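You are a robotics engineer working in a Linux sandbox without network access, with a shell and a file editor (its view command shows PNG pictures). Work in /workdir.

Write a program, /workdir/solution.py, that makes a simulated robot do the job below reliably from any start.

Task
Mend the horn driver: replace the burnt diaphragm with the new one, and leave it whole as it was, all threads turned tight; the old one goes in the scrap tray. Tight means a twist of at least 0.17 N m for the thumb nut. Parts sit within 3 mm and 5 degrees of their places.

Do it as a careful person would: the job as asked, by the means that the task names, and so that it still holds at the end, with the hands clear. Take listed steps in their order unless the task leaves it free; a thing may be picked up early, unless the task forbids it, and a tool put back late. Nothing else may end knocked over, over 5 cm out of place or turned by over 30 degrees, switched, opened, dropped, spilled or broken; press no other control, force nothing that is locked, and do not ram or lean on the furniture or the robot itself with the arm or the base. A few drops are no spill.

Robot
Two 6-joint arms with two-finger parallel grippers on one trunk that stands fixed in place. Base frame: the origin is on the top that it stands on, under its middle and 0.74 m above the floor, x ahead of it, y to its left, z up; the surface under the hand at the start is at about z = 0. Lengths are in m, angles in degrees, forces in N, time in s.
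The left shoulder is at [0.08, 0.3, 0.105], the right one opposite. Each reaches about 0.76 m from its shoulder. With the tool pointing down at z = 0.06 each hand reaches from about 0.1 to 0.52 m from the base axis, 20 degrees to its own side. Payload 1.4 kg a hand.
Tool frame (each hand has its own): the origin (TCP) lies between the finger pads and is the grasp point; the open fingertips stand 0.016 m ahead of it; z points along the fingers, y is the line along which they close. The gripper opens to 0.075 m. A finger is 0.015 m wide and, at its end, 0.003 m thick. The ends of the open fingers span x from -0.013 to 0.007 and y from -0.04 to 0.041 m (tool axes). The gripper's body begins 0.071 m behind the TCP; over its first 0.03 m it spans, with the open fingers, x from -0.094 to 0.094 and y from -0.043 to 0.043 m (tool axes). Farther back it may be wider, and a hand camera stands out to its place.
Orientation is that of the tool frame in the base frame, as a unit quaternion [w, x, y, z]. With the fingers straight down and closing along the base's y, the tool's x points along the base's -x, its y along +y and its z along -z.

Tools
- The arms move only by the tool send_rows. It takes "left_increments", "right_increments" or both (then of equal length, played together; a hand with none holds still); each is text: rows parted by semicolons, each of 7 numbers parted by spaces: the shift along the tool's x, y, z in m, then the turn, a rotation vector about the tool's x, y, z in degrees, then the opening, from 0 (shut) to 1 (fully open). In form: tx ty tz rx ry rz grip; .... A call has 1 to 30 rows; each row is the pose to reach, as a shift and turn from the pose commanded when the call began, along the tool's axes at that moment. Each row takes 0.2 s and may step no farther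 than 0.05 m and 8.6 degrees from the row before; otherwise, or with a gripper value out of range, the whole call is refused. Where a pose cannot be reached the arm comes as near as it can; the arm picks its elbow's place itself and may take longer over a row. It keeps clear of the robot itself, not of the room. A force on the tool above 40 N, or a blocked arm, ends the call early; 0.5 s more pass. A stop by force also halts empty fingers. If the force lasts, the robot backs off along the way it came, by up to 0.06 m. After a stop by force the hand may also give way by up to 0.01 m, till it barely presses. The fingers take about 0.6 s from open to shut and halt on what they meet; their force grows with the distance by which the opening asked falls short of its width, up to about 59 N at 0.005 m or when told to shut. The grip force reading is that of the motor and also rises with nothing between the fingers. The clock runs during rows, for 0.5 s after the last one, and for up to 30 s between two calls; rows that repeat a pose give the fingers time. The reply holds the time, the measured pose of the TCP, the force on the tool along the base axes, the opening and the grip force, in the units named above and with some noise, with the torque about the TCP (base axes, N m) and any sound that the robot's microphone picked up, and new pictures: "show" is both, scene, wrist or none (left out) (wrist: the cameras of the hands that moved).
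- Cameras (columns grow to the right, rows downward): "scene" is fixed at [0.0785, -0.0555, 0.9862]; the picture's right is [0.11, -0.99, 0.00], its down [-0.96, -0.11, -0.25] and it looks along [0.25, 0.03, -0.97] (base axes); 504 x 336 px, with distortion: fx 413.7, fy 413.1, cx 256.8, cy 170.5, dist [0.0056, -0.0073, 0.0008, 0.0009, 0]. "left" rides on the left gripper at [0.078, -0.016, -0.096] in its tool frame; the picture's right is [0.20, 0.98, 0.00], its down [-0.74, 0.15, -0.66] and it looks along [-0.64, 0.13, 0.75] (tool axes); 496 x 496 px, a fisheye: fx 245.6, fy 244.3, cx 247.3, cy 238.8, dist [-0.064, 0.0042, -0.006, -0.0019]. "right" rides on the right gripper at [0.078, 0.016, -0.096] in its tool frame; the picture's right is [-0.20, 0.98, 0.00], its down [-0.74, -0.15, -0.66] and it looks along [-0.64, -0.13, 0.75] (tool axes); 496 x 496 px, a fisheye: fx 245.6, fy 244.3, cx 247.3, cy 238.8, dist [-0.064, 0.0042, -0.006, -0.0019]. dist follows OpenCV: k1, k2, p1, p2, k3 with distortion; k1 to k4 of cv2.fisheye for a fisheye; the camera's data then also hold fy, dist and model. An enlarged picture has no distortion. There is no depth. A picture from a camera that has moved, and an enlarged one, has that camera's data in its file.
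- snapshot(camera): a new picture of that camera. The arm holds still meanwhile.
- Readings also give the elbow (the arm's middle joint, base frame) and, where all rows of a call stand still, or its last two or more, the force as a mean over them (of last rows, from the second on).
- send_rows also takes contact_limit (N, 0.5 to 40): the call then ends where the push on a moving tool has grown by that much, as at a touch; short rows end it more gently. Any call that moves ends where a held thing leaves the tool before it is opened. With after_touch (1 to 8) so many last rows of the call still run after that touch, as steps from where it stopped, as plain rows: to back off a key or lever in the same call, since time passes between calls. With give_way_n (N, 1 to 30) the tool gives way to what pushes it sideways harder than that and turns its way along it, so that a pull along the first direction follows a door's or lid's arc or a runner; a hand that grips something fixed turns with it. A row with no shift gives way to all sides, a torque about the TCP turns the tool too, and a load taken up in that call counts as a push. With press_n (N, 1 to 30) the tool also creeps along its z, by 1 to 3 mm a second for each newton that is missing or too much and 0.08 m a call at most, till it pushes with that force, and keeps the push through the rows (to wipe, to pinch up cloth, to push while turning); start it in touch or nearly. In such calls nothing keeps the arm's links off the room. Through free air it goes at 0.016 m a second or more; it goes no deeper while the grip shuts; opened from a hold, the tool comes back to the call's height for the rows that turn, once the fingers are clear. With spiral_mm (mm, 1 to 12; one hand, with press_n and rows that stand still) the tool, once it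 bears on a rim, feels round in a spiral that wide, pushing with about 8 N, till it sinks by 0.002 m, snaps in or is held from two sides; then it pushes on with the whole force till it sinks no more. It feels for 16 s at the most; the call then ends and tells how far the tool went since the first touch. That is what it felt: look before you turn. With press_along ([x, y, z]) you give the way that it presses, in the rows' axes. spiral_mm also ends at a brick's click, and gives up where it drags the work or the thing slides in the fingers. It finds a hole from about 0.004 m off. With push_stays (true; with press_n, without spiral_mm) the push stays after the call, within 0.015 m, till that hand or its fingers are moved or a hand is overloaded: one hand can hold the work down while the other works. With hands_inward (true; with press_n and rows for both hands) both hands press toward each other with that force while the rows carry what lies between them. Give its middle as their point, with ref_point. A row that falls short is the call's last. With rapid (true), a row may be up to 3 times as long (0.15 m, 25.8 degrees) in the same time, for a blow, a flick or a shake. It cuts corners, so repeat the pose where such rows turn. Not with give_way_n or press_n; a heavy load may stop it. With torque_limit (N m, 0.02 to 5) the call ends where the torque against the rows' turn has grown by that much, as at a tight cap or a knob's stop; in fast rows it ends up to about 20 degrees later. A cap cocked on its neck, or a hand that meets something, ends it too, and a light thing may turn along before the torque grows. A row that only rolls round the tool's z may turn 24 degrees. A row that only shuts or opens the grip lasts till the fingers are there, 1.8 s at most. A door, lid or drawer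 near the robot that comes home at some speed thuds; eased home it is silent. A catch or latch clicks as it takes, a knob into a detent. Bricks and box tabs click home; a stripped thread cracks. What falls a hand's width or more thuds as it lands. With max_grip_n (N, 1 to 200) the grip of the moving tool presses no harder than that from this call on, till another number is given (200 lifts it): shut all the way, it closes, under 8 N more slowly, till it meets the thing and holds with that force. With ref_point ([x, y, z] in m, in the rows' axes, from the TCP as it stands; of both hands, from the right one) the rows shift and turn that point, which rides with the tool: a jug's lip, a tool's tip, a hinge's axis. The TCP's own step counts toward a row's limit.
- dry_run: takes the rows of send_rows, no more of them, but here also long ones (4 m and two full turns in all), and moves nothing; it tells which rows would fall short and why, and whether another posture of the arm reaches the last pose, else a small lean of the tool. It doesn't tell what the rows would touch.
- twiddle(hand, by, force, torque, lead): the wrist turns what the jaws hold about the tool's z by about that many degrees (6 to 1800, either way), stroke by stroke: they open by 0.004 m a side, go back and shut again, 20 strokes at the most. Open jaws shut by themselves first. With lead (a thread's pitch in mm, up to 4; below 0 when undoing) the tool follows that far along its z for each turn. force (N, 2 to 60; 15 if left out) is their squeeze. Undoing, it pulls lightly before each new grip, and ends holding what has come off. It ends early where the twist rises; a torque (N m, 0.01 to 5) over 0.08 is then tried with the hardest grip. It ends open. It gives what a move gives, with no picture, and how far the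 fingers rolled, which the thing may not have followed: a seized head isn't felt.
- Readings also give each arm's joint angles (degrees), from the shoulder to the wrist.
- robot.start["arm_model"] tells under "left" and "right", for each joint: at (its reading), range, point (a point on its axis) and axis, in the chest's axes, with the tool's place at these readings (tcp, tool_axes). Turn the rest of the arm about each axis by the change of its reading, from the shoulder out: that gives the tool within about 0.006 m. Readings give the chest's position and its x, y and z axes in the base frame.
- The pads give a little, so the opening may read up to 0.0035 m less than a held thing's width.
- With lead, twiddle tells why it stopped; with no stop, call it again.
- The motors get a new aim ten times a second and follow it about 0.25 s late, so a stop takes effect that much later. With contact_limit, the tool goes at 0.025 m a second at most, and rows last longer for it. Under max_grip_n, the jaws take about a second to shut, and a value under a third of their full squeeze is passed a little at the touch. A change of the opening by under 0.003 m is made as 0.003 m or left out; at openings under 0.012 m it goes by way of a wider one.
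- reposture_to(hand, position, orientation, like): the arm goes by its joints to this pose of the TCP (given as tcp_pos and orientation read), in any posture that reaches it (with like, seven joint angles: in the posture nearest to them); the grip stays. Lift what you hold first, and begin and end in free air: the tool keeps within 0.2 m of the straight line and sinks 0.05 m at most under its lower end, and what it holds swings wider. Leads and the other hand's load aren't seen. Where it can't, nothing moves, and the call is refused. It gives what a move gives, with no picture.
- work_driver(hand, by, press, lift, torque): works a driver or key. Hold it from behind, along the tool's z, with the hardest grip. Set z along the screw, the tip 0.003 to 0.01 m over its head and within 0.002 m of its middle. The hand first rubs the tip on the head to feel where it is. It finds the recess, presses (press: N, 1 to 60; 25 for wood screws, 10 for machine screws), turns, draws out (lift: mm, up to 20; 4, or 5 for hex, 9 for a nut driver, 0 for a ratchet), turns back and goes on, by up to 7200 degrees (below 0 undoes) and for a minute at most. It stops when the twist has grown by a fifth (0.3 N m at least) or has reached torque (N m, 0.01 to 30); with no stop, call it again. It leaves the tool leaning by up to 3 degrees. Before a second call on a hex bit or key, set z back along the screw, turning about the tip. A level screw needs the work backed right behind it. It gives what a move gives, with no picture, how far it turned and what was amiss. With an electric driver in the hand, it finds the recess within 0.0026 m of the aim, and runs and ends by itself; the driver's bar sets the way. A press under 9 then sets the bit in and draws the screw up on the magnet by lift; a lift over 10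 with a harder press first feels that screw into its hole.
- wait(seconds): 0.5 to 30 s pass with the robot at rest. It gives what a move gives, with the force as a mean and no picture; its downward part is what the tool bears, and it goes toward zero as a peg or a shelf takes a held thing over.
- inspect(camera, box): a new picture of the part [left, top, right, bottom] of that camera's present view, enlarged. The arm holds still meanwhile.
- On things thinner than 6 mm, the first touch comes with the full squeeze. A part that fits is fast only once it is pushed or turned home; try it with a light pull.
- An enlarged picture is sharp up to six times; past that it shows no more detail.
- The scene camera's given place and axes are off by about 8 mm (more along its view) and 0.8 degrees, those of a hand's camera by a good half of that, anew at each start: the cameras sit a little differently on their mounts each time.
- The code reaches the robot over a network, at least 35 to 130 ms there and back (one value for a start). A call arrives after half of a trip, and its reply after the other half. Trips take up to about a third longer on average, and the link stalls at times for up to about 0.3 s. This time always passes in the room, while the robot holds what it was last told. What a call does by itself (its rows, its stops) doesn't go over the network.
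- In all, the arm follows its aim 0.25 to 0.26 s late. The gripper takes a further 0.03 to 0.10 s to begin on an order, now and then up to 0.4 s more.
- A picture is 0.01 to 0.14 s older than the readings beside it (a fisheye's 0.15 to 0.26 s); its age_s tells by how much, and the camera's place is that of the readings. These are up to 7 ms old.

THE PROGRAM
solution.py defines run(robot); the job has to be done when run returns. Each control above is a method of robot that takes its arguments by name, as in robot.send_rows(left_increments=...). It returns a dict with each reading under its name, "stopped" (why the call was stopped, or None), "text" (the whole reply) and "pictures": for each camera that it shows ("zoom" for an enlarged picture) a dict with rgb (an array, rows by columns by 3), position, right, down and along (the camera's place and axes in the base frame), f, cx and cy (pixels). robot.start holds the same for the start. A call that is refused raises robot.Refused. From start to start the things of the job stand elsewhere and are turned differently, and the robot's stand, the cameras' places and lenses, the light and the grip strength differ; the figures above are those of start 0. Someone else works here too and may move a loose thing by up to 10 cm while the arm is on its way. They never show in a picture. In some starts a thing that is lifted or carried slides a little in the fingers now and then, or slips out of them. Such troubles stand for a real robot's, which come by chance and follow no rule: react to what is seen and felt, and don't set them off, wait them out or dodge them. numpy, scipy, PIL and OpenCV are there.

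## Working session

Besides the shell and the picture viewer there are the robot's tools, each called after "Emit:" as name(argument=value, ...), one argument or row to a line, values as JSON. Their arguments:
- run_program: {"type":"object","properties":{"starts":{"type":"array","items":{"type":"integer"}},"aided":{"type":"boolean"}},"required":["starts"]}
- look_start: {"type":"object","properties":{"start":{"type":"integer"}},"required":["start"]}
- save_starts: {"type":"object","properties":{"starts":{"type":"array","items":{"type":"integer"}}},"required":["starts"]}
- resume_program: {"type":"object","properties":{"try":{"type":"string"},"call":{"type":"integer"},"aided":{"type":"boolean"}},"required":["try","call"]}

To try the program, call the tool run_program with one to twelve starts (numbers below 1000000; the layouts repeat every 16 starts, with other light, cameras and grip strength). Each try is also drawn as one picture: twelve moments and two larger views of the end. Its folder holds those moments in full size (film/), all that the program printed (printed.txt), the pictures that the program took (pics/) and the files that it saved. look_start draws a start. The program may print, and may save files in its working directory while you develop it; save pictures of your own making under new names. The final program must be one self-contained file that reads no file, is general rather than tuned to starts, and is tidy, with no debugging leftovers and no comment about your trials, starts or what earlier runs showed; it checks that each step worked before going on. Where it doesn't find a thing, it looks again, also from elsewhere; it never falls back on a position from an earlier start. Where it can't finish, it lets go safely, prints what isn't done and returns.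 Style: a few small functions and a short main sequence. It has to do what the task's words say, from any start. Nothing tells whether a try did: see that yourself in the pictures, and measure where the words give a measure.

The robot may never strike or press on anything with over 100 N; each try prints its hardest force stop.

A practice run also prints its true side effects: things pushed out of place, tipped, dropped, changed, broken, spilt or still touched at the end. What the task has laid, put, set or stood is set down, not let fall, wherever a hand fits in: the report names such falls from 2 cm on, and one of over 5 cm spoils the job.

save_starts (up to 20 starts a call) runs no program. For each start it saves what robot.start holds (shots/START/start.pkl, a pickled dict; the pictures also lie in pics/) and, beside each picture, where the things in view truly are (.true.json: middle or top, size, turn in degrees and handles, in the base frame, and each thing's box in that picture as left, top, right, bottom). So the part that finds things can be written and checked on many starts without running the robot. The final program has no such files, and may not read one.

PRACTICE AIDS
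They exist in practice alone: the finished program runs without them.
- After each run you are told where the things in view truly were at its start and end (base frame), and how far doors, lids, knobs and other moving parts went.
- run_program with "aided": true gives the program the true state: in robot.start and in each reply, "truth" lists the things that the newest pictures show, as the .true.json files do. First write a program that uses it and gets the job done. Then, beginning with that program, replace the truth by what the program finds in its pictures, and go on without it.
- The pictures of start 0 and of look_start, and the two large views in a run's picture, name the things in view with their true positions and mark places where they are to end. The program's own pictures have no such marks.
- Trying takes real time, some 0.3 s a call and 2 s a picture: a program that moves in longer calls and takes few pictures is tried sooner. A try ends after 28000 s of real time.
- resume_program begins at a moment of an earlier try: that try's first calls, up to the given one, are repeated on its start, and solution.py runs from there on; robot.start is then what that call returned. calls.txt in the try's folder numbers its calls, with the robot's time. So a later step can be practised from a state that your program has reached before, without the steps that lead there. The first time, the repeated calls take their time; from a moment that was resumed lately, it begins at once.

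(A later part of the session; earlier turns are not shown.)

```bash
cd /workdir; cat src/c_vis.py src/d_arm.py
```

```text
# ---------------------------------------------------------------- seeing

CELL = .004
PLAN = grid((50, CELL), (90, CELL)).reshape(101, 181, 2) + [.25, -.02]  # the bench that the hands work over
RED, YELLOW, DARK = 'red', 'yellow', 'dark'


def outline(part, eye, step):
    """Points and tangents along the edges of a part, as they lie for an eye."""
    points, tangents = [], []
    for x, y, r, lo, hi, edges in part:
        n = 12 * max(1, round(2 * np.pi * r / step / 12))
        a = (np.arange(n) + .5) * 2 * np.pi / n
        face = (a // (np.pi / 6) + .5) * np.pi / 6 if '12' in edges else a
        out = r * (np.cos(np.pi / 12) / np.cos(a - face) if '12' in edges else 1)
        for z, rim in ((hi, 't'), (lo, 'b')):
            if rim in edges:
                points.append(np.c_[x + out * np.cos(a), y + out * np.sin(a), np.full(n, z)])
                tangents.append(np.c_[-np.sin(face), np.cos(face), np.zeros(n)])
        away = np.hypot(eye[0] - x, eye[1] - y)
        if 's' in edges and away > 1.1 * r:
            m = max(2, int((hi - lo) / step))
            for sign in (1, -1):
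                a = np.arctan2(eye[1] - y, eye[0] - x) + sign * np.arccos(r / away)
                a = np.round(a / (np.pi / 6)) * np.pi / 6 if '12' in edges else a
                points.append([(x + r * np.cos(a), y + r * np.sin(a), z) for z in np.linspace(lo, hi, 2 * m + 1)[1::2]])
                tangents.append(np.tile(UP, (m, 1)))
    return np.vstack(points), np.vstack(tangents)


def behind_part(points, eye, part, grow):
    """Which of the points the part, grown by a margin, hides from the eye."""
    S = np.array([(x, y, r * (.966 if '12' in edges else 1), lo, hi) for x, y, r, lo, hi, edges in part])
    d = (eye - points)[:, None] + 1e-9
    o = points[:, None, :2] - S[:, :2]
    a, b = (d[..., :2] ** 2).sum(-1), (o * d[..., :2]).sum(-1)
    disc = b * b - a * ((o * o).sum(-1) - (S[:, 2] + grow) ** 2)
    root = np.sqrt(np.maximum(disc, 0))
    za, zb = ((z - points[:, 2:]) / d[..., 2] for z in (S[:, 3] - grow, S[:, 4] + grow))
    enter = np.maximum(np.maximum((-b - root) / a, np.minimum(za, zb)), 0)
    leave = np.minimum(np.minimum((-b + root) / a, np.maximum(za, zb)), 1)
    return ((disc > 0) & (leave > enter)).any(1)


def behind_fingers(points, eye, width):
    """Which of the points (tool frame) the gripper hides from the eye."""
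    hidden = np.zeros(len(points), bool)
    for corners in fingers(width) + [grid((1, .07), (1, .07), (1, .03)) + [-.05, 0, -.095]]:
        planes = ConvexHull(corners).equations
        rate = (eye - points) @ planes[:, :3].T + 1e-12
        at = (.0007 - points @ planes[:, :3].T - planes[:, 3]) / rate
        hidden |= np.where(rate < 0, at, 0).max(1).clip(0) < np.where(rate > 0, at, 1).min(1).clip(None, 1)
    return hidden


def project(lens, points):
    """Pixels of points that are given in the camera's frame."""
    x, y, z = np.moveaxis(points, -1, 0)
    if lens.get('model') == 'fisheye':
        r = np.hypot(x, y) + 1e-9
        angle = np.arctan2(r, z)
        scale = angle * np.polyval([*lens['dist'][::-1], 1], angle ** 2) / r
    else:
        scale = 1 / np.maximum(z, 1e-3)
    return np.stack([lens['cx'] + lens['f'] * x * scale, lens['cy'] + lens.get('fy', lens['f']) * y * scale], -1)


def camera_pose(picture):
    axes = np.array([picture['right'], picture['down'], picture['along']]).T
    return pose(Rotation.from_matrix(axes).as_matrix(), picture['position'])


class View:
    """A picture, with the camera's pose and what stands in the way, to which parts can be fitted."""

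    def __init__(self, picture, camera, tool, width):
        self.picture, self.camera, self.tool, self.width = picture, camera, tool, width
        self.image = cv2.GaussianBlur(np.sqrt(picture['rgb'].astype(np.float32) + 4) * 16, (0, 0), .8)
        self.screens = []

    def pixels(self, T, points):
        return project(self.picture, apply(inv(self.camera) @ T, points))

    def sample(self, image, uv):
        uv = uv.astype(np.float32)
        return cv2.remap(image, uv[..., 0], uv[..., 1], cv2.INTER_LINEAR, borderMode=cv2.BORDER_REPLICATE)

    def clear(self, points):
        """Which of the points (base frame) are in plain view."""
        uv = self.pixels(np.eye(4), points)
        ok = ((uv > 3) & (uv < np.array(self.image.shape[1::-1]) - 4)).all(1)
        rays = apply(inv(self.camera), points)
        ok &= rays[:, 2] > .5 * norm(rays, axis=1)
        both = np.vstack([points, self.camera[:3, 3]])
        local = apply(inv(self.tool), both)
        ok &= ~behind_fingers(local[:-1], local[-1], self.width)
        for part, T in self.screens:
            local = apply(inv(T), both)
            ok &= ~behind_part(local[:-1], local[-1], part, .0008)
        return ok

    def edges(self, part, T, step=.002):
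        """The visible edge points of a part at a pose, with their tangents."""
        eye = (inv(T) @ self.camera)[:3, 3]
        points, tangents = outline(part, eye, step)
        ok = ~behind_part(points, eye, part, -.0003) & self.clear(apply(T, points))
        return points[ok], tangents[ok]

    def normals(self, T, points, tangents):
        uv = self.pixels(T, points)
        along = self.pixels(T, points + 1e-4 * tangents) - uv
        return uv, along[:, ::-1] * [1, -1] / (norm(along, axis=1)[:, None] + 1e-12)

    def nearest_edges(self, uv, normal, reach):
        """For each point, how far along its normal the likeliest edge lies, and how clear that is."""
        steps = np.arange(-reach - 1, reach + 2)
        line = uv[:, None] + steps[:, None] * normal[:, None]
        across = (normal[:, ::-1] * [1, -1])[:, None]
        colour = sum(self.sample(self.image, line + k * across) for k in (-1.5, 0, 1.5)) / 3
        slope = norm(colour[:, 2:] - colour[:, :-2], axis=2)
        steps, middle = steps[2:-2], slope[:, 1:-1]
        peak = (middle >= slope[:, 2:]) & (middle > slope[:, :-2])
        best = (peak * np.sqrt(middle) * np.exp(-2 * (steps / reach) ** 2)).argmax(1)
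        row = np.arange(len(best))
        a, b, c = (slope[row, best + k] for k in range(3))
        weight = np.clip((b - 4) / 16, 0, 1) * peak[row, best]
        return (weight > 0) * (steps[best] + .5 * (a - c) / np.minimum(a - 2 * b + c, -1e-6)), weight

    def refine(self, edges_at, T, slack, reaches=(12, 9, 6, 4, 3, 3)):
        """Moves a pose till its edges lie on those of the picture; also gives the share that do."""
        first, stiffness = T, np.diag(4 / np.asarray(slack, float) ** 2)
        for reach in reaches:
            points, tangents = edges_at(T)
            if len(points) < 12:
                return first, 0.
            uv, normal = self.normals(T, points, tangents)
            off, clarity = self.nearest_edges(uv, normal, reach)
            J = np.stack([((self.pixels(T @ twist(e), points) - uv) * normal).sum(1) for e in np.eye(6) * 1e-5], 1) / 1e-5
            x, gone = np.zeros(6), untwist(inv(first) @ T)
            for scale in (.6, .4, .25, .2):
                weight = clarity / (1 + ((off - J @ x) / (scale * reach)) ** 2) ** 2
                x = np.linalg.solve(J.T @ (J * weight[:, None]) + stiffness, J.T @ (weight * off) - stiffness @ gone)
            T = T @ twist(x)
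        return T, float(np.mean(clarity * (np.abs(off - J @ x) < 1)))

    def search(self, edges_at, poses, shifts, blur=2.):
        """Of all the poses, each with all the shifts, the one whose edges run most like the picture's."""
        smooth = cv2.GaussianBlur(self.image, (0, 0), blur)
        gx, gy = cv2.Sobel(smooth, -1, 1, 0) / 8, cv2.Sobel(smooth, -1, 0, 1) / 8
        xx, yy, xy = (gx * gx).sum(2), (gy * gy).sum(2), (gx * gy).sum(2)
        field = np.dstack([xx - yy, 2 * xy]) / (xx + yy + 4)[..., None]
        best = (-1., poses[0])
        for T in poses:
            points, tangents = edges_at(T)
            if len(points) >= 12:
                nx, ny = self.normals(T, points, tangents)[1].T
                found = self.sample(field, self.pixels(np.eye(4), apply(T, points) + shifts[:, None]))
                score = (found * np.c_[nx * nx - ny * ny, 2 * nx * ny]).sum(2).mean(1)
                if score.max() > best[0]:
                    best = (score.max(), pose(t=shifts[score.argmax()]) @ T)
        return best[1]

    def fit(self, part, poses, shifts, slack, step=.002):
        T = self.search(lambda T: self.edges(part, T, 2 * step), poses, shifts)
        return self.refine(lambda T: self.edges(part, T, step), T, slack)

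    def plan(self, z):
        """The tints of the bench, as seen from above and at a height, and where it is in plain view."""
        points = np.dstack([PLAN, np.full(PLAN.shape[:2], z)])
        r, g, b = np.moveaxis(self.sample(self.image, self.pixels(np.eye(4), points)) ** 2, -1, 0)
        light = r + g + b
        seen = self.clear(points.reshape(-1, 3)).reshape(light.shape) & (norm(PLAN - self.camera[:2, 3], axis=2) < .33)
        return {RED: (r + b - 2 * g) / light, YELLOW: (g - b) / light, DARK: -np.log(light) / 4}, seen

    def blobs(self, tint, radius, z):
        """The places that stand out most by a tint over about that radius, the best first."""
        tints, seen = self.plan(z)
        (inside, cover), (around, weight) = ([cv2.GaussianBlur(np.float32(a), (0, 0), k * radius / CELL) for a in (tints[tint] * seen, seen)]
                                             for k in (.6, 1.5))
        score = (inside / (cover + 1e-3) - around / (weight + 1e-3)) * np.minimum(1, 2 * cover)
        peaks = (score == cv2.dilate(score, np.ones((7, 7)))) & (score > .015)
        return PLAN[peaks][np.argsort(-score[peaks])]


def finger_edges(width):
    points, tangents = [], []
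    for side in (1, -1):
        corners = (FINGER + [0, width / 2, 0]) * [1, side, 1]
        for a, b, n in zip(corners, corners[1:], (10, 20, 2, 10, 14)):
            points.append(np.linspace(a, b, n + 2)[1:-1])
            tangents.append(np.tile(b - a, (n, 1)))
    return np.vstack(points), np.vstack(tangents)


# ---------------------------------------------------------------- arms

STICK = np.array([.15, .5, .35, .22, .3, .3])  # degrees by which each joint trails its aim
PLAY = np.array([.17, 0, 0, 0, .1, 0])  # degrees by which a link trails its motor, where no weight bears on it
WIDEST = .075


class Arm:
    """The kinematics of one arm, from the robot's own model of it."""

    def __init__(self, start, side):
        model, used = start['arm_model'][side], [0, 1, 3, 4, 5, 6]
        chest = np.array(start['chest position'])
        self.at = np.array(model['at'])[used]
        self.low, self.high = np.array(model['range'])[used].T
        self.points = np.array(model['point'])[used] + chest
        self.axes = np.array(model['axis'])[used]
        self.axes /= norm(self.axes, axis=1)[:, None]
        self.tool = pose(Rotation.from_matrix(np.array(model['tool_axes']).T).as_matrix(), model['tcp'] + chest)
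        self.foot = shift(*self.points[0, :2])

    def forward(self, joints):
        """The tool's pose and the Jacobian."""
        T, points, axes = np.eye(4), [], []
        for axis, point, angle in zip(self.axes, self.points, np.radians(joints - self.at)):
            points.append(apply(T, point))
            axes.append(T[:3, :3] @ axis)
            R = rot(axis * angle)
            T = T @ pose(R, point - R @ point)
        T = T @ self.tool
        return T, np.vstack([np.cross(axes, T[:3, 3] - points).T, np.transpose(axes)])

    def bearing(self, T):
        return heading(T[:2, 3] - self.foot[:2, 3])

    def inverse(self, T):
        """Joint angles for a pose, heedless of their ranges, and whether they give it."""
        bearing = self.bearing(T)
        roll = wrap(heading(-T[:3, 0]) - bearing)
        joints = np.array([bearing * np.sign(self.axes[0, 2]), 25, 80, 75, 90, roll * np.sign(self.axes[5, 2])])
        for _ in range(16):
            now, J = self.forward(joints)
            error = np.r_[T[:3, 3] - now[:3, 3], cv2.Rodrigues(T[:3, :3] @ now[:3, :3].T)[0].ravel()]
            if np.abs(error).max() < 2e-5:
                return joints, True
            step = np.degrees(np.linalg.solve(J.T @ J + 1e-6 * np.eye(6), J.T @ error))
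            joints = joints + step * min(1, 20 / np.abs(step).max())
        return joints, False


class Hand:
    """One arm with its gripper and camera. Poses are true ones, not the readings, unless so named."""

    def __init__(self, robot, side):
        self.robot, self.side, self.arm, self.reply = robot, side, Arm(robot.start, side), robot.start
        self.lens = robot.start['pictures'][side]
        self.mount, self.mount_share = inv(self.read_pose) @ camera_pose(self.lens), .6
        self.offsets, self.patch, self.sightings = np.zeros(6), np.eye(4), []
        self.lag, self.give = np.zeros(6), np.zeros(6)
        self.aim, self.opening, self.moving = self.joints, min(WIDEST, self.width), False
        self.home = grasp(apply(self.arm.foot, [.22, 0, .15]), 0, 4)
        self.load, self.held = None, np.eye(4)

    def reading(self, name):
        return np.array(self.reply[f'{self.side}_{name}'])

    @property
    def width(self):
        return float(self.reading('grip_width'))

    @property
    def read_pose(self):
        return pose(Rotation.from_quat(np.roll(self.reading('orientation'), -1)).as_matrix(), self.reading('tcp_pos'))

    @property
    def joints(self):
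        return self.arm.inverse(self.read_pose)[0] - self.give

    @property
    def pose(self):
        return self.pose_at(self.joints)

    @property
    def goal(self):
        """The pose that the tool would have if nothing held it."""
        return self.pose_at(self.aim)

    def pose_at(self, joints):
        return self.patch @ self.arm.forward(joints + self.offsets)[0]

    def joints_for(self, T):
        return self.arm.inverse(inv(self.patch) @ T)[0] - self.offsets

    def margin(self, T):
        """How many degrees the joints have to spare at a pose."""
        joints, ok = self.arm.inverse(inv(self.patch) @ T)
        joints = joints - self.offsets
        return min(*(joints - self.arm.low), *(self.arm.high - joints)) if ok else -99.

    def learn(self, camera):
        """Takes in where the camera truly is, and refits the arm's errors."""
        joints = self.joints
        self.sightings = [s for s in self.sightings if np.abs(s[0] - joints).max() > 4][-11:] + [(joints, camera)]

        def misfit(x):
            errors = [untwist(self.mount @ inv(C) @ pose(t=x[6:]) @ self.arm.forward(q + x[:6])[0]) for q, C in self.sightings]
            return np.r_[(np.array(errors) / ([.0015] * 3 + [.004] * 3)).ravel(), x[:6] / 2, x[6:] / [.03, .03, .005]]

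        self.offsets = least_squares(misfit, np.r_[self.offsets, 0, 0, 0], x_scale=[1] * 6 + [.005] * 3, max_nfev=4).x[:6]
        self.patch = camera @ inv(self.mount) @ inv(self.arm.forward(joints + self.offsets)[0])

    def look(self, points=None, pad=12):
        """A picture of the hand's camera: whole, or enlarged round some points."""
        if self.moving:
            self.reply, self.moving = self.robot.wait(seconds=.5), False
        tool = self.pose
        if points is None:
            picture = self.robot.snapshot(camera=self.side)['pictures'][self.side]
        else:
            uv = project(self.lens, apply(inv(tool @ self.mount), points))
            size = min(np.ptp(uv, axis=0).max() + 2 * pad, 330)
            corner = np.clip((uv.min(0) + uv.max(0) - size) / 2, 20, 475 - size)
            picture = self.robot.inspect(camera=self.side, box=[int(v) for v in (*corner, *(corner + size))])['pictures']['zoom']
        return View(picture, tool @ self.mount, tool, self.width)

    def calibrate(self):
        """Finds how the camera sits on its mount from where it sees the open fingers; keeps the clearest find."""
        edges = finger_edges(self.width)
        view = self.look(apply(self.pose, edges[0]), pad=20)
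        shifts = grid((9, .001), (9, .001), (5, .003)) @ view.camera[:3, :3].T
        T = view.search(lambda T: edges, [view.tool], shifts)
        T, share = view.refine(lambda T: edges, T, [.02] * 3 + [.001] * 3)
        if share > self.mount_share:
            self.mount, self.mount_share = inv(T) @ view.camera, share

    def play(self, way, opening=None, free=True, **options):
        """Sends the arm along joint angles, aiming ahead by as much as each joint sticks; tells why it stopped early.

        Where a free tool ends off its aim, the next call makes that good; a held one is left to yield.
        """
        self.opening = self.opening if opening is None else opening
        origin = inv(self.arm.forward(self.aim + self.lag + self.give)[0])
        rows = []
        for joints in np.clip(way, self.arm.low + .9, self.arm.high - .9):
            lead = 4 * (joints - self.aim) * (np.abs(joints - self.aim) > .06)
            self.lag, self.give = np.clip(self.lag + lead, -STICK, STICK), np.clip(self.give + lead, -PLAY, PLAY)
            step = untwist(origin @ self.arm.forward(joints + self.lag + self.give)[0])
            rows.append(' '.join(f'{v:.5f}' for v in (*step[:3], *np.degrees(step[3:]), self.opening / WIDEST)))
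            self.aim = joints
        try:
            self.reply = self.robot.send_rows(**{self.side + '_increments': '; '.join(rows)}, **options)
        except self.robot.Refused as refusal:
            self.reply = dict(self.reply, stopped=str(refusal))
        self.moving = True
        if self.reply['stopped']:
            self.aim, self.lag = self.joints, np.zeros(6)
        elif free:
            self.aim, self.lag = self.joints, np.clip(self.lag + self.aim - self.joints, -STICK, STICK)
        return self.reply['stopped']

    def follow(self, way, **options):
        for first in range(0, len(way), 30):
            if self.play(way[first:first + 30], **options):
                raise Mishap(f'the {self.side} hand was stopped: {self.reply["stopped"]}')

    def grip(self, opening, force=200):
        self.follow([self.aim], opening=opening, free=False, max_grip_n=force)

    def travel(self, T):
        """Goes to a pose by turning all joints evenly, which keeps them within their ranges."""
        end = np.clip(self.joints_for(T), self.arm.low + 1, self.arm.high - 1)
        way = untwist(inv(self.goal) @ self.pose_at(end))
        n = int(max(np.abs(end - self.aim).max() / 5, norm(way[:3]) / .02, np.degrees(norm(way[3:])) / 6)) + 1
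        self.follow(np.linspace(self.aim, end, n + 1)[1:])

    def step(self, T, pace=.008, **options):
        """Goes to a pose in a straight line."""
        here = self.goal
        way = untwist(inv(here) @ T)
        n = int(max(norm(way[:3]) / pace, np.degrees(norm(way[3:])) / 5)) + 1
        self.follow([self.joints_for(here @ twist(way * (k + 1) / n)) for k in range(n)], **options)

    def error(self, T):
        """How far the tool is from a pose; a turn counts as it shows 0.05 m away."""
        way = untwist(inv(self.pose) @ T)
        return max(norm(way[:3]), .05 * norm(way[3:]))

    def settle(self, T, tolerance=.001):
        """Goes to a pose, and corrects the command till the tool has got there."""
        for _ in range(6):
            if self.error(T) < tolerance:
                return
            self.step(T)
        if self.error(T) > .004:
            raise Mishap(f'the {self.side} hand does not get where it should')

    def lower(self, T):
        """Goes straight down toward a pose till something bears the tool; tells how far above the pose that is."""
        stalls, height = 0, self.pose[2, 3] - T[2, 3]
        while stalls < 2 and height > -.025:
            self.step(raised(T, height - .005 - .003 * stalls), pace=.003, free=False)
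            before, height = height, self.pose[2, 3] - T[2, 3]
            stalls = stalls + 1 if before - height < .001 else 0
        return height
```

```bash
cd /workdir; cat src/e_bench.py src/f_move.py
```

```text
# ---------------------------------------------------------------- the bench

ON_DRIVER, ON_BENCH, IN_HAND, LOST = 'on the driver', 'on the bench', 'in the hand', 'lost'
LOOKOUTS = {'left': [(.28, .06), (.16, .13), (.31, .21), (.16, .02)], 'right': [(.28, -.10), (.17, -.14), (.34, -.25), (.37, -.10)]}


class Thing:
    """A loose part: how it looks, how it is gripped, where it belongs and where it is.

    It is gripped at a height where it has a width. On the way to its seat, which is a pose on the driver, it
    meets its guides at the height entry and comes to rest at the height rest. Its looks repeat every period degrees.
    """

    def __init__(self, name, part, tint, width=0., height=0., seat=None, entry=0., rest=0., period=0, squeeze=200):
        self.name, self.part, self.tint, self.width, self.height = name, part, tint, width, height
        self.seat, self.entry, self.rest, self.period, self.squeeze = seat, entry, rest, period, squeeze
        self.radius = max(np.hypot(x, y) + r for x, y, r, *_ in part)
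        self.top = max(solid[4] for solid in part)
        self.opening = min(WIDEST, width + .018)
        self.where, self.pose = LOST, None


class Bench:
    """What is known of the driver and the things round it, and the looking that keeps it up to date."""

    def __init__(self, robot):
        self.robot, self.hands = robot, [Hand(robot, side) for side in LOOKOUTS]
        self.nuts = [Thing(f'thumb nut {k + 1}', NUT, YELLOW, .024, .012, shift(*xy, EAR), STUD_TIP - EAR, THREAD, 30)
                     for k, xy in enumerate(STUDS)]
        self.cover = Thing('back cover', COVER, DARK, .052, .027, shift(z=PLATE), STUD_TIP - PLATE, period=120)
        self.old, self.new = (Thing(f'{age} diaphragm', DIAPHRAGM, RED, .058, .009, shift(z=PLATE), .007, squeeze=18)
                              for age in ('burnt', 'new'))
        self.tray = Thing('scrap tray', TRAY, YELLOW)
        self.things = [*self.nuts, self.cover, self.old, self.new, self.tray]
        for thing in (*self.nuts, self.cover, self.old):
            thing.where, thing.pose = ON_DRIVER, thing.seat
        self.driver, self.found = np.eye(4), False
        self.bare, self.mat_hue, self.reserved = np.zeros(PLAN.shape[:2], bool), {}, []

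    def solids(self, *left_out):
        """All that stands on the bench or the driver, as parts with poses."""
        things = [t for t in self.things if t.where in (ON_DRIVER, ON_BENCH) and t not in left_out]
        return [(MAGNET, self.driver), (CAMERA_POST, np.eye(4))] + [(t.part, t.pose) for t in things]

    def assembly(self):
        """The driver with all that is on it, as one part."""
        parts = [moved(ROUND_NUT if t in self.nuts else t.part, *(inv(self.driver) @ t.pose)[:3, 3])
                 for t in self.things if t.where == ON_DRIVER]
        return sum(parts, MAGNET)

    def screens(self, hand, *left_out):
        """What may stand between a hand's camera and the thing looked at."""
        load = [(hand.load.part, hand.pose @ hand.held)] if hand.load and hand.load not in left_out else []
        return self.solids(*left_out) + load

    def fit_driver(self, hand, guess, reach=.006):
        """The driver's pose in an enlarged picture, and the camera's; None if it is not near the guess."""
        part = self.assembly()
        view = hand.look(hull(part, guess), 8 + 1000 * reach)
        view.screens = self.screens(hand, *(t for t in self.things if t.where == ON_DRIVER))[1:]
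        T, share = view.fit(part, [guess], grid((4, reach / 4), (4, reach / 4), (2, reach / 3)), [.02] * 3 + [.1] * 3)
        return (T, view.camera) if share > .42 and tilt(T) < 12 else None

    def search_driver(self, hand):
        """The driver's pose wherever it is in a hand's view, and the camera's."""
        view, part = hand.look(), self.assembly()
        guesses = [shift(*xy, BOARD) for xy in view.blobs(DARK, .05, BOARD + .06)[:3]] + [self.driver] * self.found
        view.screens = [(hand.load.part, hand.pose @ hand.held)] if hand.load else []
        fits = []
        for T in guesses:
            T = view.search(lambda T: view.edges([s for s in part if s[:2] == (0, 0)], T, .005), [T], grid((20, .003), (20, .003), (3, .006)))
            turns = [upright(T, T[2, 3]) @ spin(heading(self.driver[:, 0]) - heading(T[:, 0]) + a) for a in range(-60, 60, 10)]
            fits.append(view.fit(part, turns, grid((3, .003), (3, .003), (2, .004)), [.02] * 3 + [.1] * 3))
        T, share = max(fits, key=lambda fit: fit[1], default=(None, 0.))
        fit = share > .35 and self.fit_driver(hand, T)
        if not fit:
            raise Mishap('the driver is not in view')
        return fit

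    def put_driver(self, T):
        for thing in self.things:
            if thing.where == ON_DRIVER:
                thing.pose = T @ inv(self.driver) @ thing.pose
        self.driver, self.found = T, True

    def sight(self, hand):
        """Finds where the hand truly is from its view of the driver, or where the driver has gone."""
        T, camera = (hand.sightings and self.fit_driver(hand, self.driver)) or self.search_driver(hand)
        if not self.found:
            hand.learn(upright(T, BOARD) @ inv(T) @ camera)
            hand.sightings = []
            self.put_driver(upright(inv(hand.patch) @ upright(T, BOARD), BOARD))
        elif hand.sightings and apart(T, self.driver) > .015:
            self.put_driver(upright(T, BOARD))
        hand.learn(self.driver @ inv(T) @ camera)

    def fit(self, hand, thing, guess, reach=.005, view=None):
        """A thing's pose in a picture, an enlarged one unless a view is given; None if it is not near the guess."""
        view = view or hand.look(hull(thing.part, guess), 8 + 2000 * reach)
        view.screens = self.screens(hand, thing)
        poses = [guess]
        if thing.period:
            poses = [guess @ spin(a) for a in np.arange(-thing.period / 2, thing.period / 2, 5 if thing in self.nuts else 8)]
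        elif reach > .01:
            poses = [upright(guess, guess[2, 3]) @ tip(*lean) for lean in [(0, 0)] + [(20, a) for a in range(0, 360, 45)]]
        n = 5 if reach < .01 else 9
        T, share = view.fit(thing.part, poses, grid((n, reach / n), (n, reach / n), (3, .002)),
                            [.01] * 3 + [.1, .1, .1 if thing.period else .001], step=min(.002, thing.radius / 15))
        return T if share > .45 else None

    def locate(self, hand, thing):
        """Takes a close look at a thing that is not in the hand."""
        if thing.where == ON_DRIVER:
            self.sight(hand)
        T = self.fit(hand, thing, thing.pose)
        T = self.fit(hand, thing, thing.pose, .02) if T is None else T
        if T is None:
            thing.where = LOST
            raise Mishap(f'the {thing.name} is not where it was')
        self.note(thing, T)

    def note(self, thing, T):
        """Takes in a thing's pose; one that is on its guides is taken to be true to them."""
        seat = self.driver @ thing.seat
        rise = T[2, 3] - seat[2, 3]
        if apart(T, seat) < .003 and tilt(T) < 8 and -.004 < rise < thing.entry - .001:
            turn = wrap(heading(T[:, 0]) - heading(seat[:, 0]))
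            thing.where, thing.pose = ON_DRIVER, raised(seat, max(0, rise)) @ spin(120 * round(turn / 120) * (thing is self.cover))
        else:
            thing.where, thing.pose = ON_BENCH, upright(T, T[2, 3]) if tilt(T) < 6 else T

    def feel(self, hand):
        """Makes sure that the hand still holds its load, and finds how."""
        thing = hand.load
        if hand.width < thing.width - .004:
            raise Mishap(f'the {thing.name} has slipped out of the fingers')
        T = self.fit(hand, thing, hand.pose @ hand.held)
        T = self.fit(hand, thing, hand.pose @ hand.held, .012) if T is None else T
        if T is None:
            raise Mishap(f'the {thing.name} does not sit in the fingers as it should')
        hand.held = inv(hand.pose) @ T

    def overview(self, hand):
        """A whole picture, from which the map of the bare mat is brought up to date."""
        view = hand.look()
        view.screens = self.screens(hand)
        tints, seen = view.plan(BOARD)
        hue = np.dstack([tints[RED], tints[YELLOW]])
        near = seen & (norm(PLAN - self.driver[:2, 3], axis=2) < .13)
        if hand.side not in self.mat_hue and near.sum() > 100:
            self.mat_hue[hand.side] = np.median(hue[near], axis=0)
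        if hand.side in self.mat_hue:
            self.bare[seen] = norm(hue[seen] - self.mat_hue[hand.side], axis=1) < .06
        return view

    def spot_tray(self, view):
        """The tray's pose, from the yellow patch of its size; None unless it is all in view."""
        view.screens = [screen for screen in view.screens if screen[0] is not self.tray.part]
        tints, seen = view.plan(BOARD + self.tray.top / 2)
        yellow = tints[YELLOW]
        for level in (.2, .18, .22, .16, .24):
            for border in cv2.findContours(np.uint8((yellow > level) & seen), cv2.RETR_EXTERNAL, cv2.CHAIN_APPROX_NONE)[0]:
                centre, size, angle = cv2.minAreaRect(np.float32(PLAN[border[:, 0, 1], border[:, 0, 0]]))
                spare = np.sort(size)[::-1] - TRAY_SIZE
                if (spare > -.012).all() and (spare < .025).all() and cv2.contourArea(border) * CELL ** 2 > .8 * np.prod(size):
                    return shift(*centre, BOARD) @ spin(angle + 90 * (size[1] > size[0]))
        return None

    def spot(self, hand, thing, view):
        """Searches a whole view for a thing, and tells whether it is there."""
        if thing is self.tray:
            T = self.spot_tray(view)
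            if T is not None:
                thing.where, thing.pose = ON_BENCH, T
            return T is not None
        view.screens = self.screens(hand, thing)
        for xy in view.blobs(thing.tint, min(thing.radius, .05), BOARD + thing.top / 2)[:3]:
            T = self.fit(hand, thing, shift(*xy, BOARD), .02)
            if T is not None:
                self.note(thing, T)
                return True
        return False


# ---------------------------------------------------------------- moving about

LEANS = (0, 4, 8, 12, 16, 20, 24, -8, -16, -24)
TURNS = (0, 25, -25, 50, -50, 75, -75, 100, -100)


def best(options):
    return max(options, key=lambda option: option[0])


def aloft(bench, hand, T):
    """The pose over T from which the hand and its load clear everything, leaning outward if the arm needs that."""
    ceiling = max(hull(part, P)[:, 2].max() for part, P in bench.solids() if part is not CAMERA_POST) + .012
    bulk = np.vstack([gripper(hand.opening)] + ([hull(hand.load.part, hand.held)] if hand.load else []))
    options = []
    for lean in range(0, 36, 3):
        P = pose(t=T[:3, 3]) @ tip(-lean, hand.arm.bearing(T)) @ pose(T[:3, :3])
        P = raised(P, max(0, ceiling - apply(P, bulk)[:, 2].min()))
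        options.append((hand.margin(P), P))
        if options[-1][0] > 2:
            break
    return best(options)[1]


def cross(bench, hand, T):
    """Rises, and goes over everything to the pose over T."""
    up = aloft(bench, hand, hand.pose)
    if hand.error(up) > .003:
        hand.step(up, pace=.012)
    hand.travel(aloft(bench, hand, T))


def go(bench, hand, T):
    """Brings a hand over a pose, once the other is out of the way."""
    for other in bench.hands:
        if other is not hand and apart(other.pose, other.home) > .04:
            cross(bench, other, other.home)
    cross(bench, hand, T)


def tour(bench, near=None):
    """Takes the hands from one lookout to the next, the nearest to a pose first, and gives the view from each."""
    stops = [(hand, shift(x, y, .15)) for hand in bench.hands for x, y in LOOKOUTS[hand.side]]
    for hand, stop in stops if near is None else sorted(stops, key=lambda s: apart(s[1], near)):
        go(bench, hand, grasp(stop[:3, 3], hand.arm.bearing(stop), 8))
        if hand.load is None and hand.opening < WIDEST - .003:
            hand.grip(WIDEST)
        if hand.mount_share < .9 and hand.load is None:
            hand.calibrate()
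        if not hand.sightings:
            try:
                bench.sight(hand)
            except Mishap:
                continue
        yield hand, bench.overview(hand)


def find(bench, thing):
    if not any(bench.spot(hand, thing, view) for hand, view in tour(bench, thing.pose)):
        raise Mishap(f'the {thing.name} is nowhere to be seen')


def ease(bench, hand, thing, place, grip):
    """How well a hand can hold a thing at a place and lift it from there: 1 with room to spare, below 0 not at all."""
    T = place @ grip
    margin = min(hand.margin(T), hand.margin(raised(T, thing.entry + .012)))
    if margin < 0:
        return margin
    points, body = apply(T, gripper(thing.opening + .004)), apply(T, BODY)
    others = bench.solids(thing, *[bench.old] * (thing is bench.new))
    room = min(*(distance(points, *solid) for solid in others), points[:, 2].min() - hull(thing.part, place)[:, 2].min())
    body_room = min(*(distance(body, *solid) for solid in others), body[:, 2].min() - BOARD, (FAR_SIDE - body @ [1, 0, -.7]).min())
    return min(1, margin / 4, 1 + room / .004, body_room / .015)


def ways(bench, hand, thing, place, grip):
    """The poses at a place that differ by a turn about the thing's axis, each with its merit."""
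    level = heading(-(place @ grip)[:, 0]) - hand.arm.bearing(place)
    for turn in TURNS:
        P = place @ spin(turn - level)
        yield ease(bench, hand, thing, P, grip) - abs(turn) / 1000, P


def best_way(bench, hand, thing, place, grip):
    """The best of these poses, with its merit."""
    options = []
    for merit, P in ways(bench, hand, thing, place, grip):
        options.append((merit, P))
        if merit > .89:
            break
    return best(options)


def grips(bench, thing, goal=None):
    """For each hand that can take a thing and put it at a goal: a score, the hand, and the grip (the tool in the thing's frame)."""
    found = []
    for hand in bench.hands:
        options = []
        for lean in LEANS:
            plain = grasp([0, 0, thing.height], 0, lean)
            there = 1 if goal is None else best_way(bench, hand, thing, goal, plain)[0]
            for merit, P in ways(bench, hand, thing, thing.pose, plain):
                grip = inv(thing.pose) @ P @ plain
                if thing is bench.cover and goal is not None:
                    there = ease(bench, hand, thing, goal, grip)
                options.append((min(merit, there) - abs(lean) / 250 - apart(P, hand.arm.foot) / 2, min(merit, there), grip))
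            if max(option[1] for option in options) > .97:
                break
        score, merit, grip = best(options)
        if merit > .15:
            found.append((score, hand, grip))
    return found


def parking(bench, hand, thing, grip):
    """The best pose on the bare mat for a hand to set a thing down clear of all else, after its score; None if there is none."""
    room = cv2.distanceTransform(np.uint8(np.pad(bench.bare, 1)), cv2.DIST_L2, 5)[1:-1, 1:-1] * CELL
    taken = [(t.pose, t.radius) for t in bench.things if t.where == ON_BENCH and t not in (thing, bench.tray)]
    for T, radius in taken + [(bench.driver, .08)] + bench.reserved * (thing is not bench.cover):
        room = np.minimum(room, norm(PLAN - T[:2, 3], axis=2) - radius)
    room -= thing.radius
    out, away = (norm(PLAN - T[:2, 3], axis=2) for T in (hand.arm.foot, bench.driver))
    cost = 8 * (out - .26) ** 2 + np.abs(away - .19) / 2 - 2 * np.minimum(room, .04)
    options, merit = [(-np.inf, None)], 0
    while (room > .004).any() and len(options) < 12 and merit < .89:
        xy, price = PLAN[room > .004][cost[room > .004].argmin()], cost[room > .004].min()
        merit, place = best_way(bench, hand, thing, shift(*xy, BOARD), grip)
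        options.append((merit - price, place) if merit > .15 else options[0])
        room[norm(PLAN - xy, axis=2) < .02] = 0
    return best(options)
```

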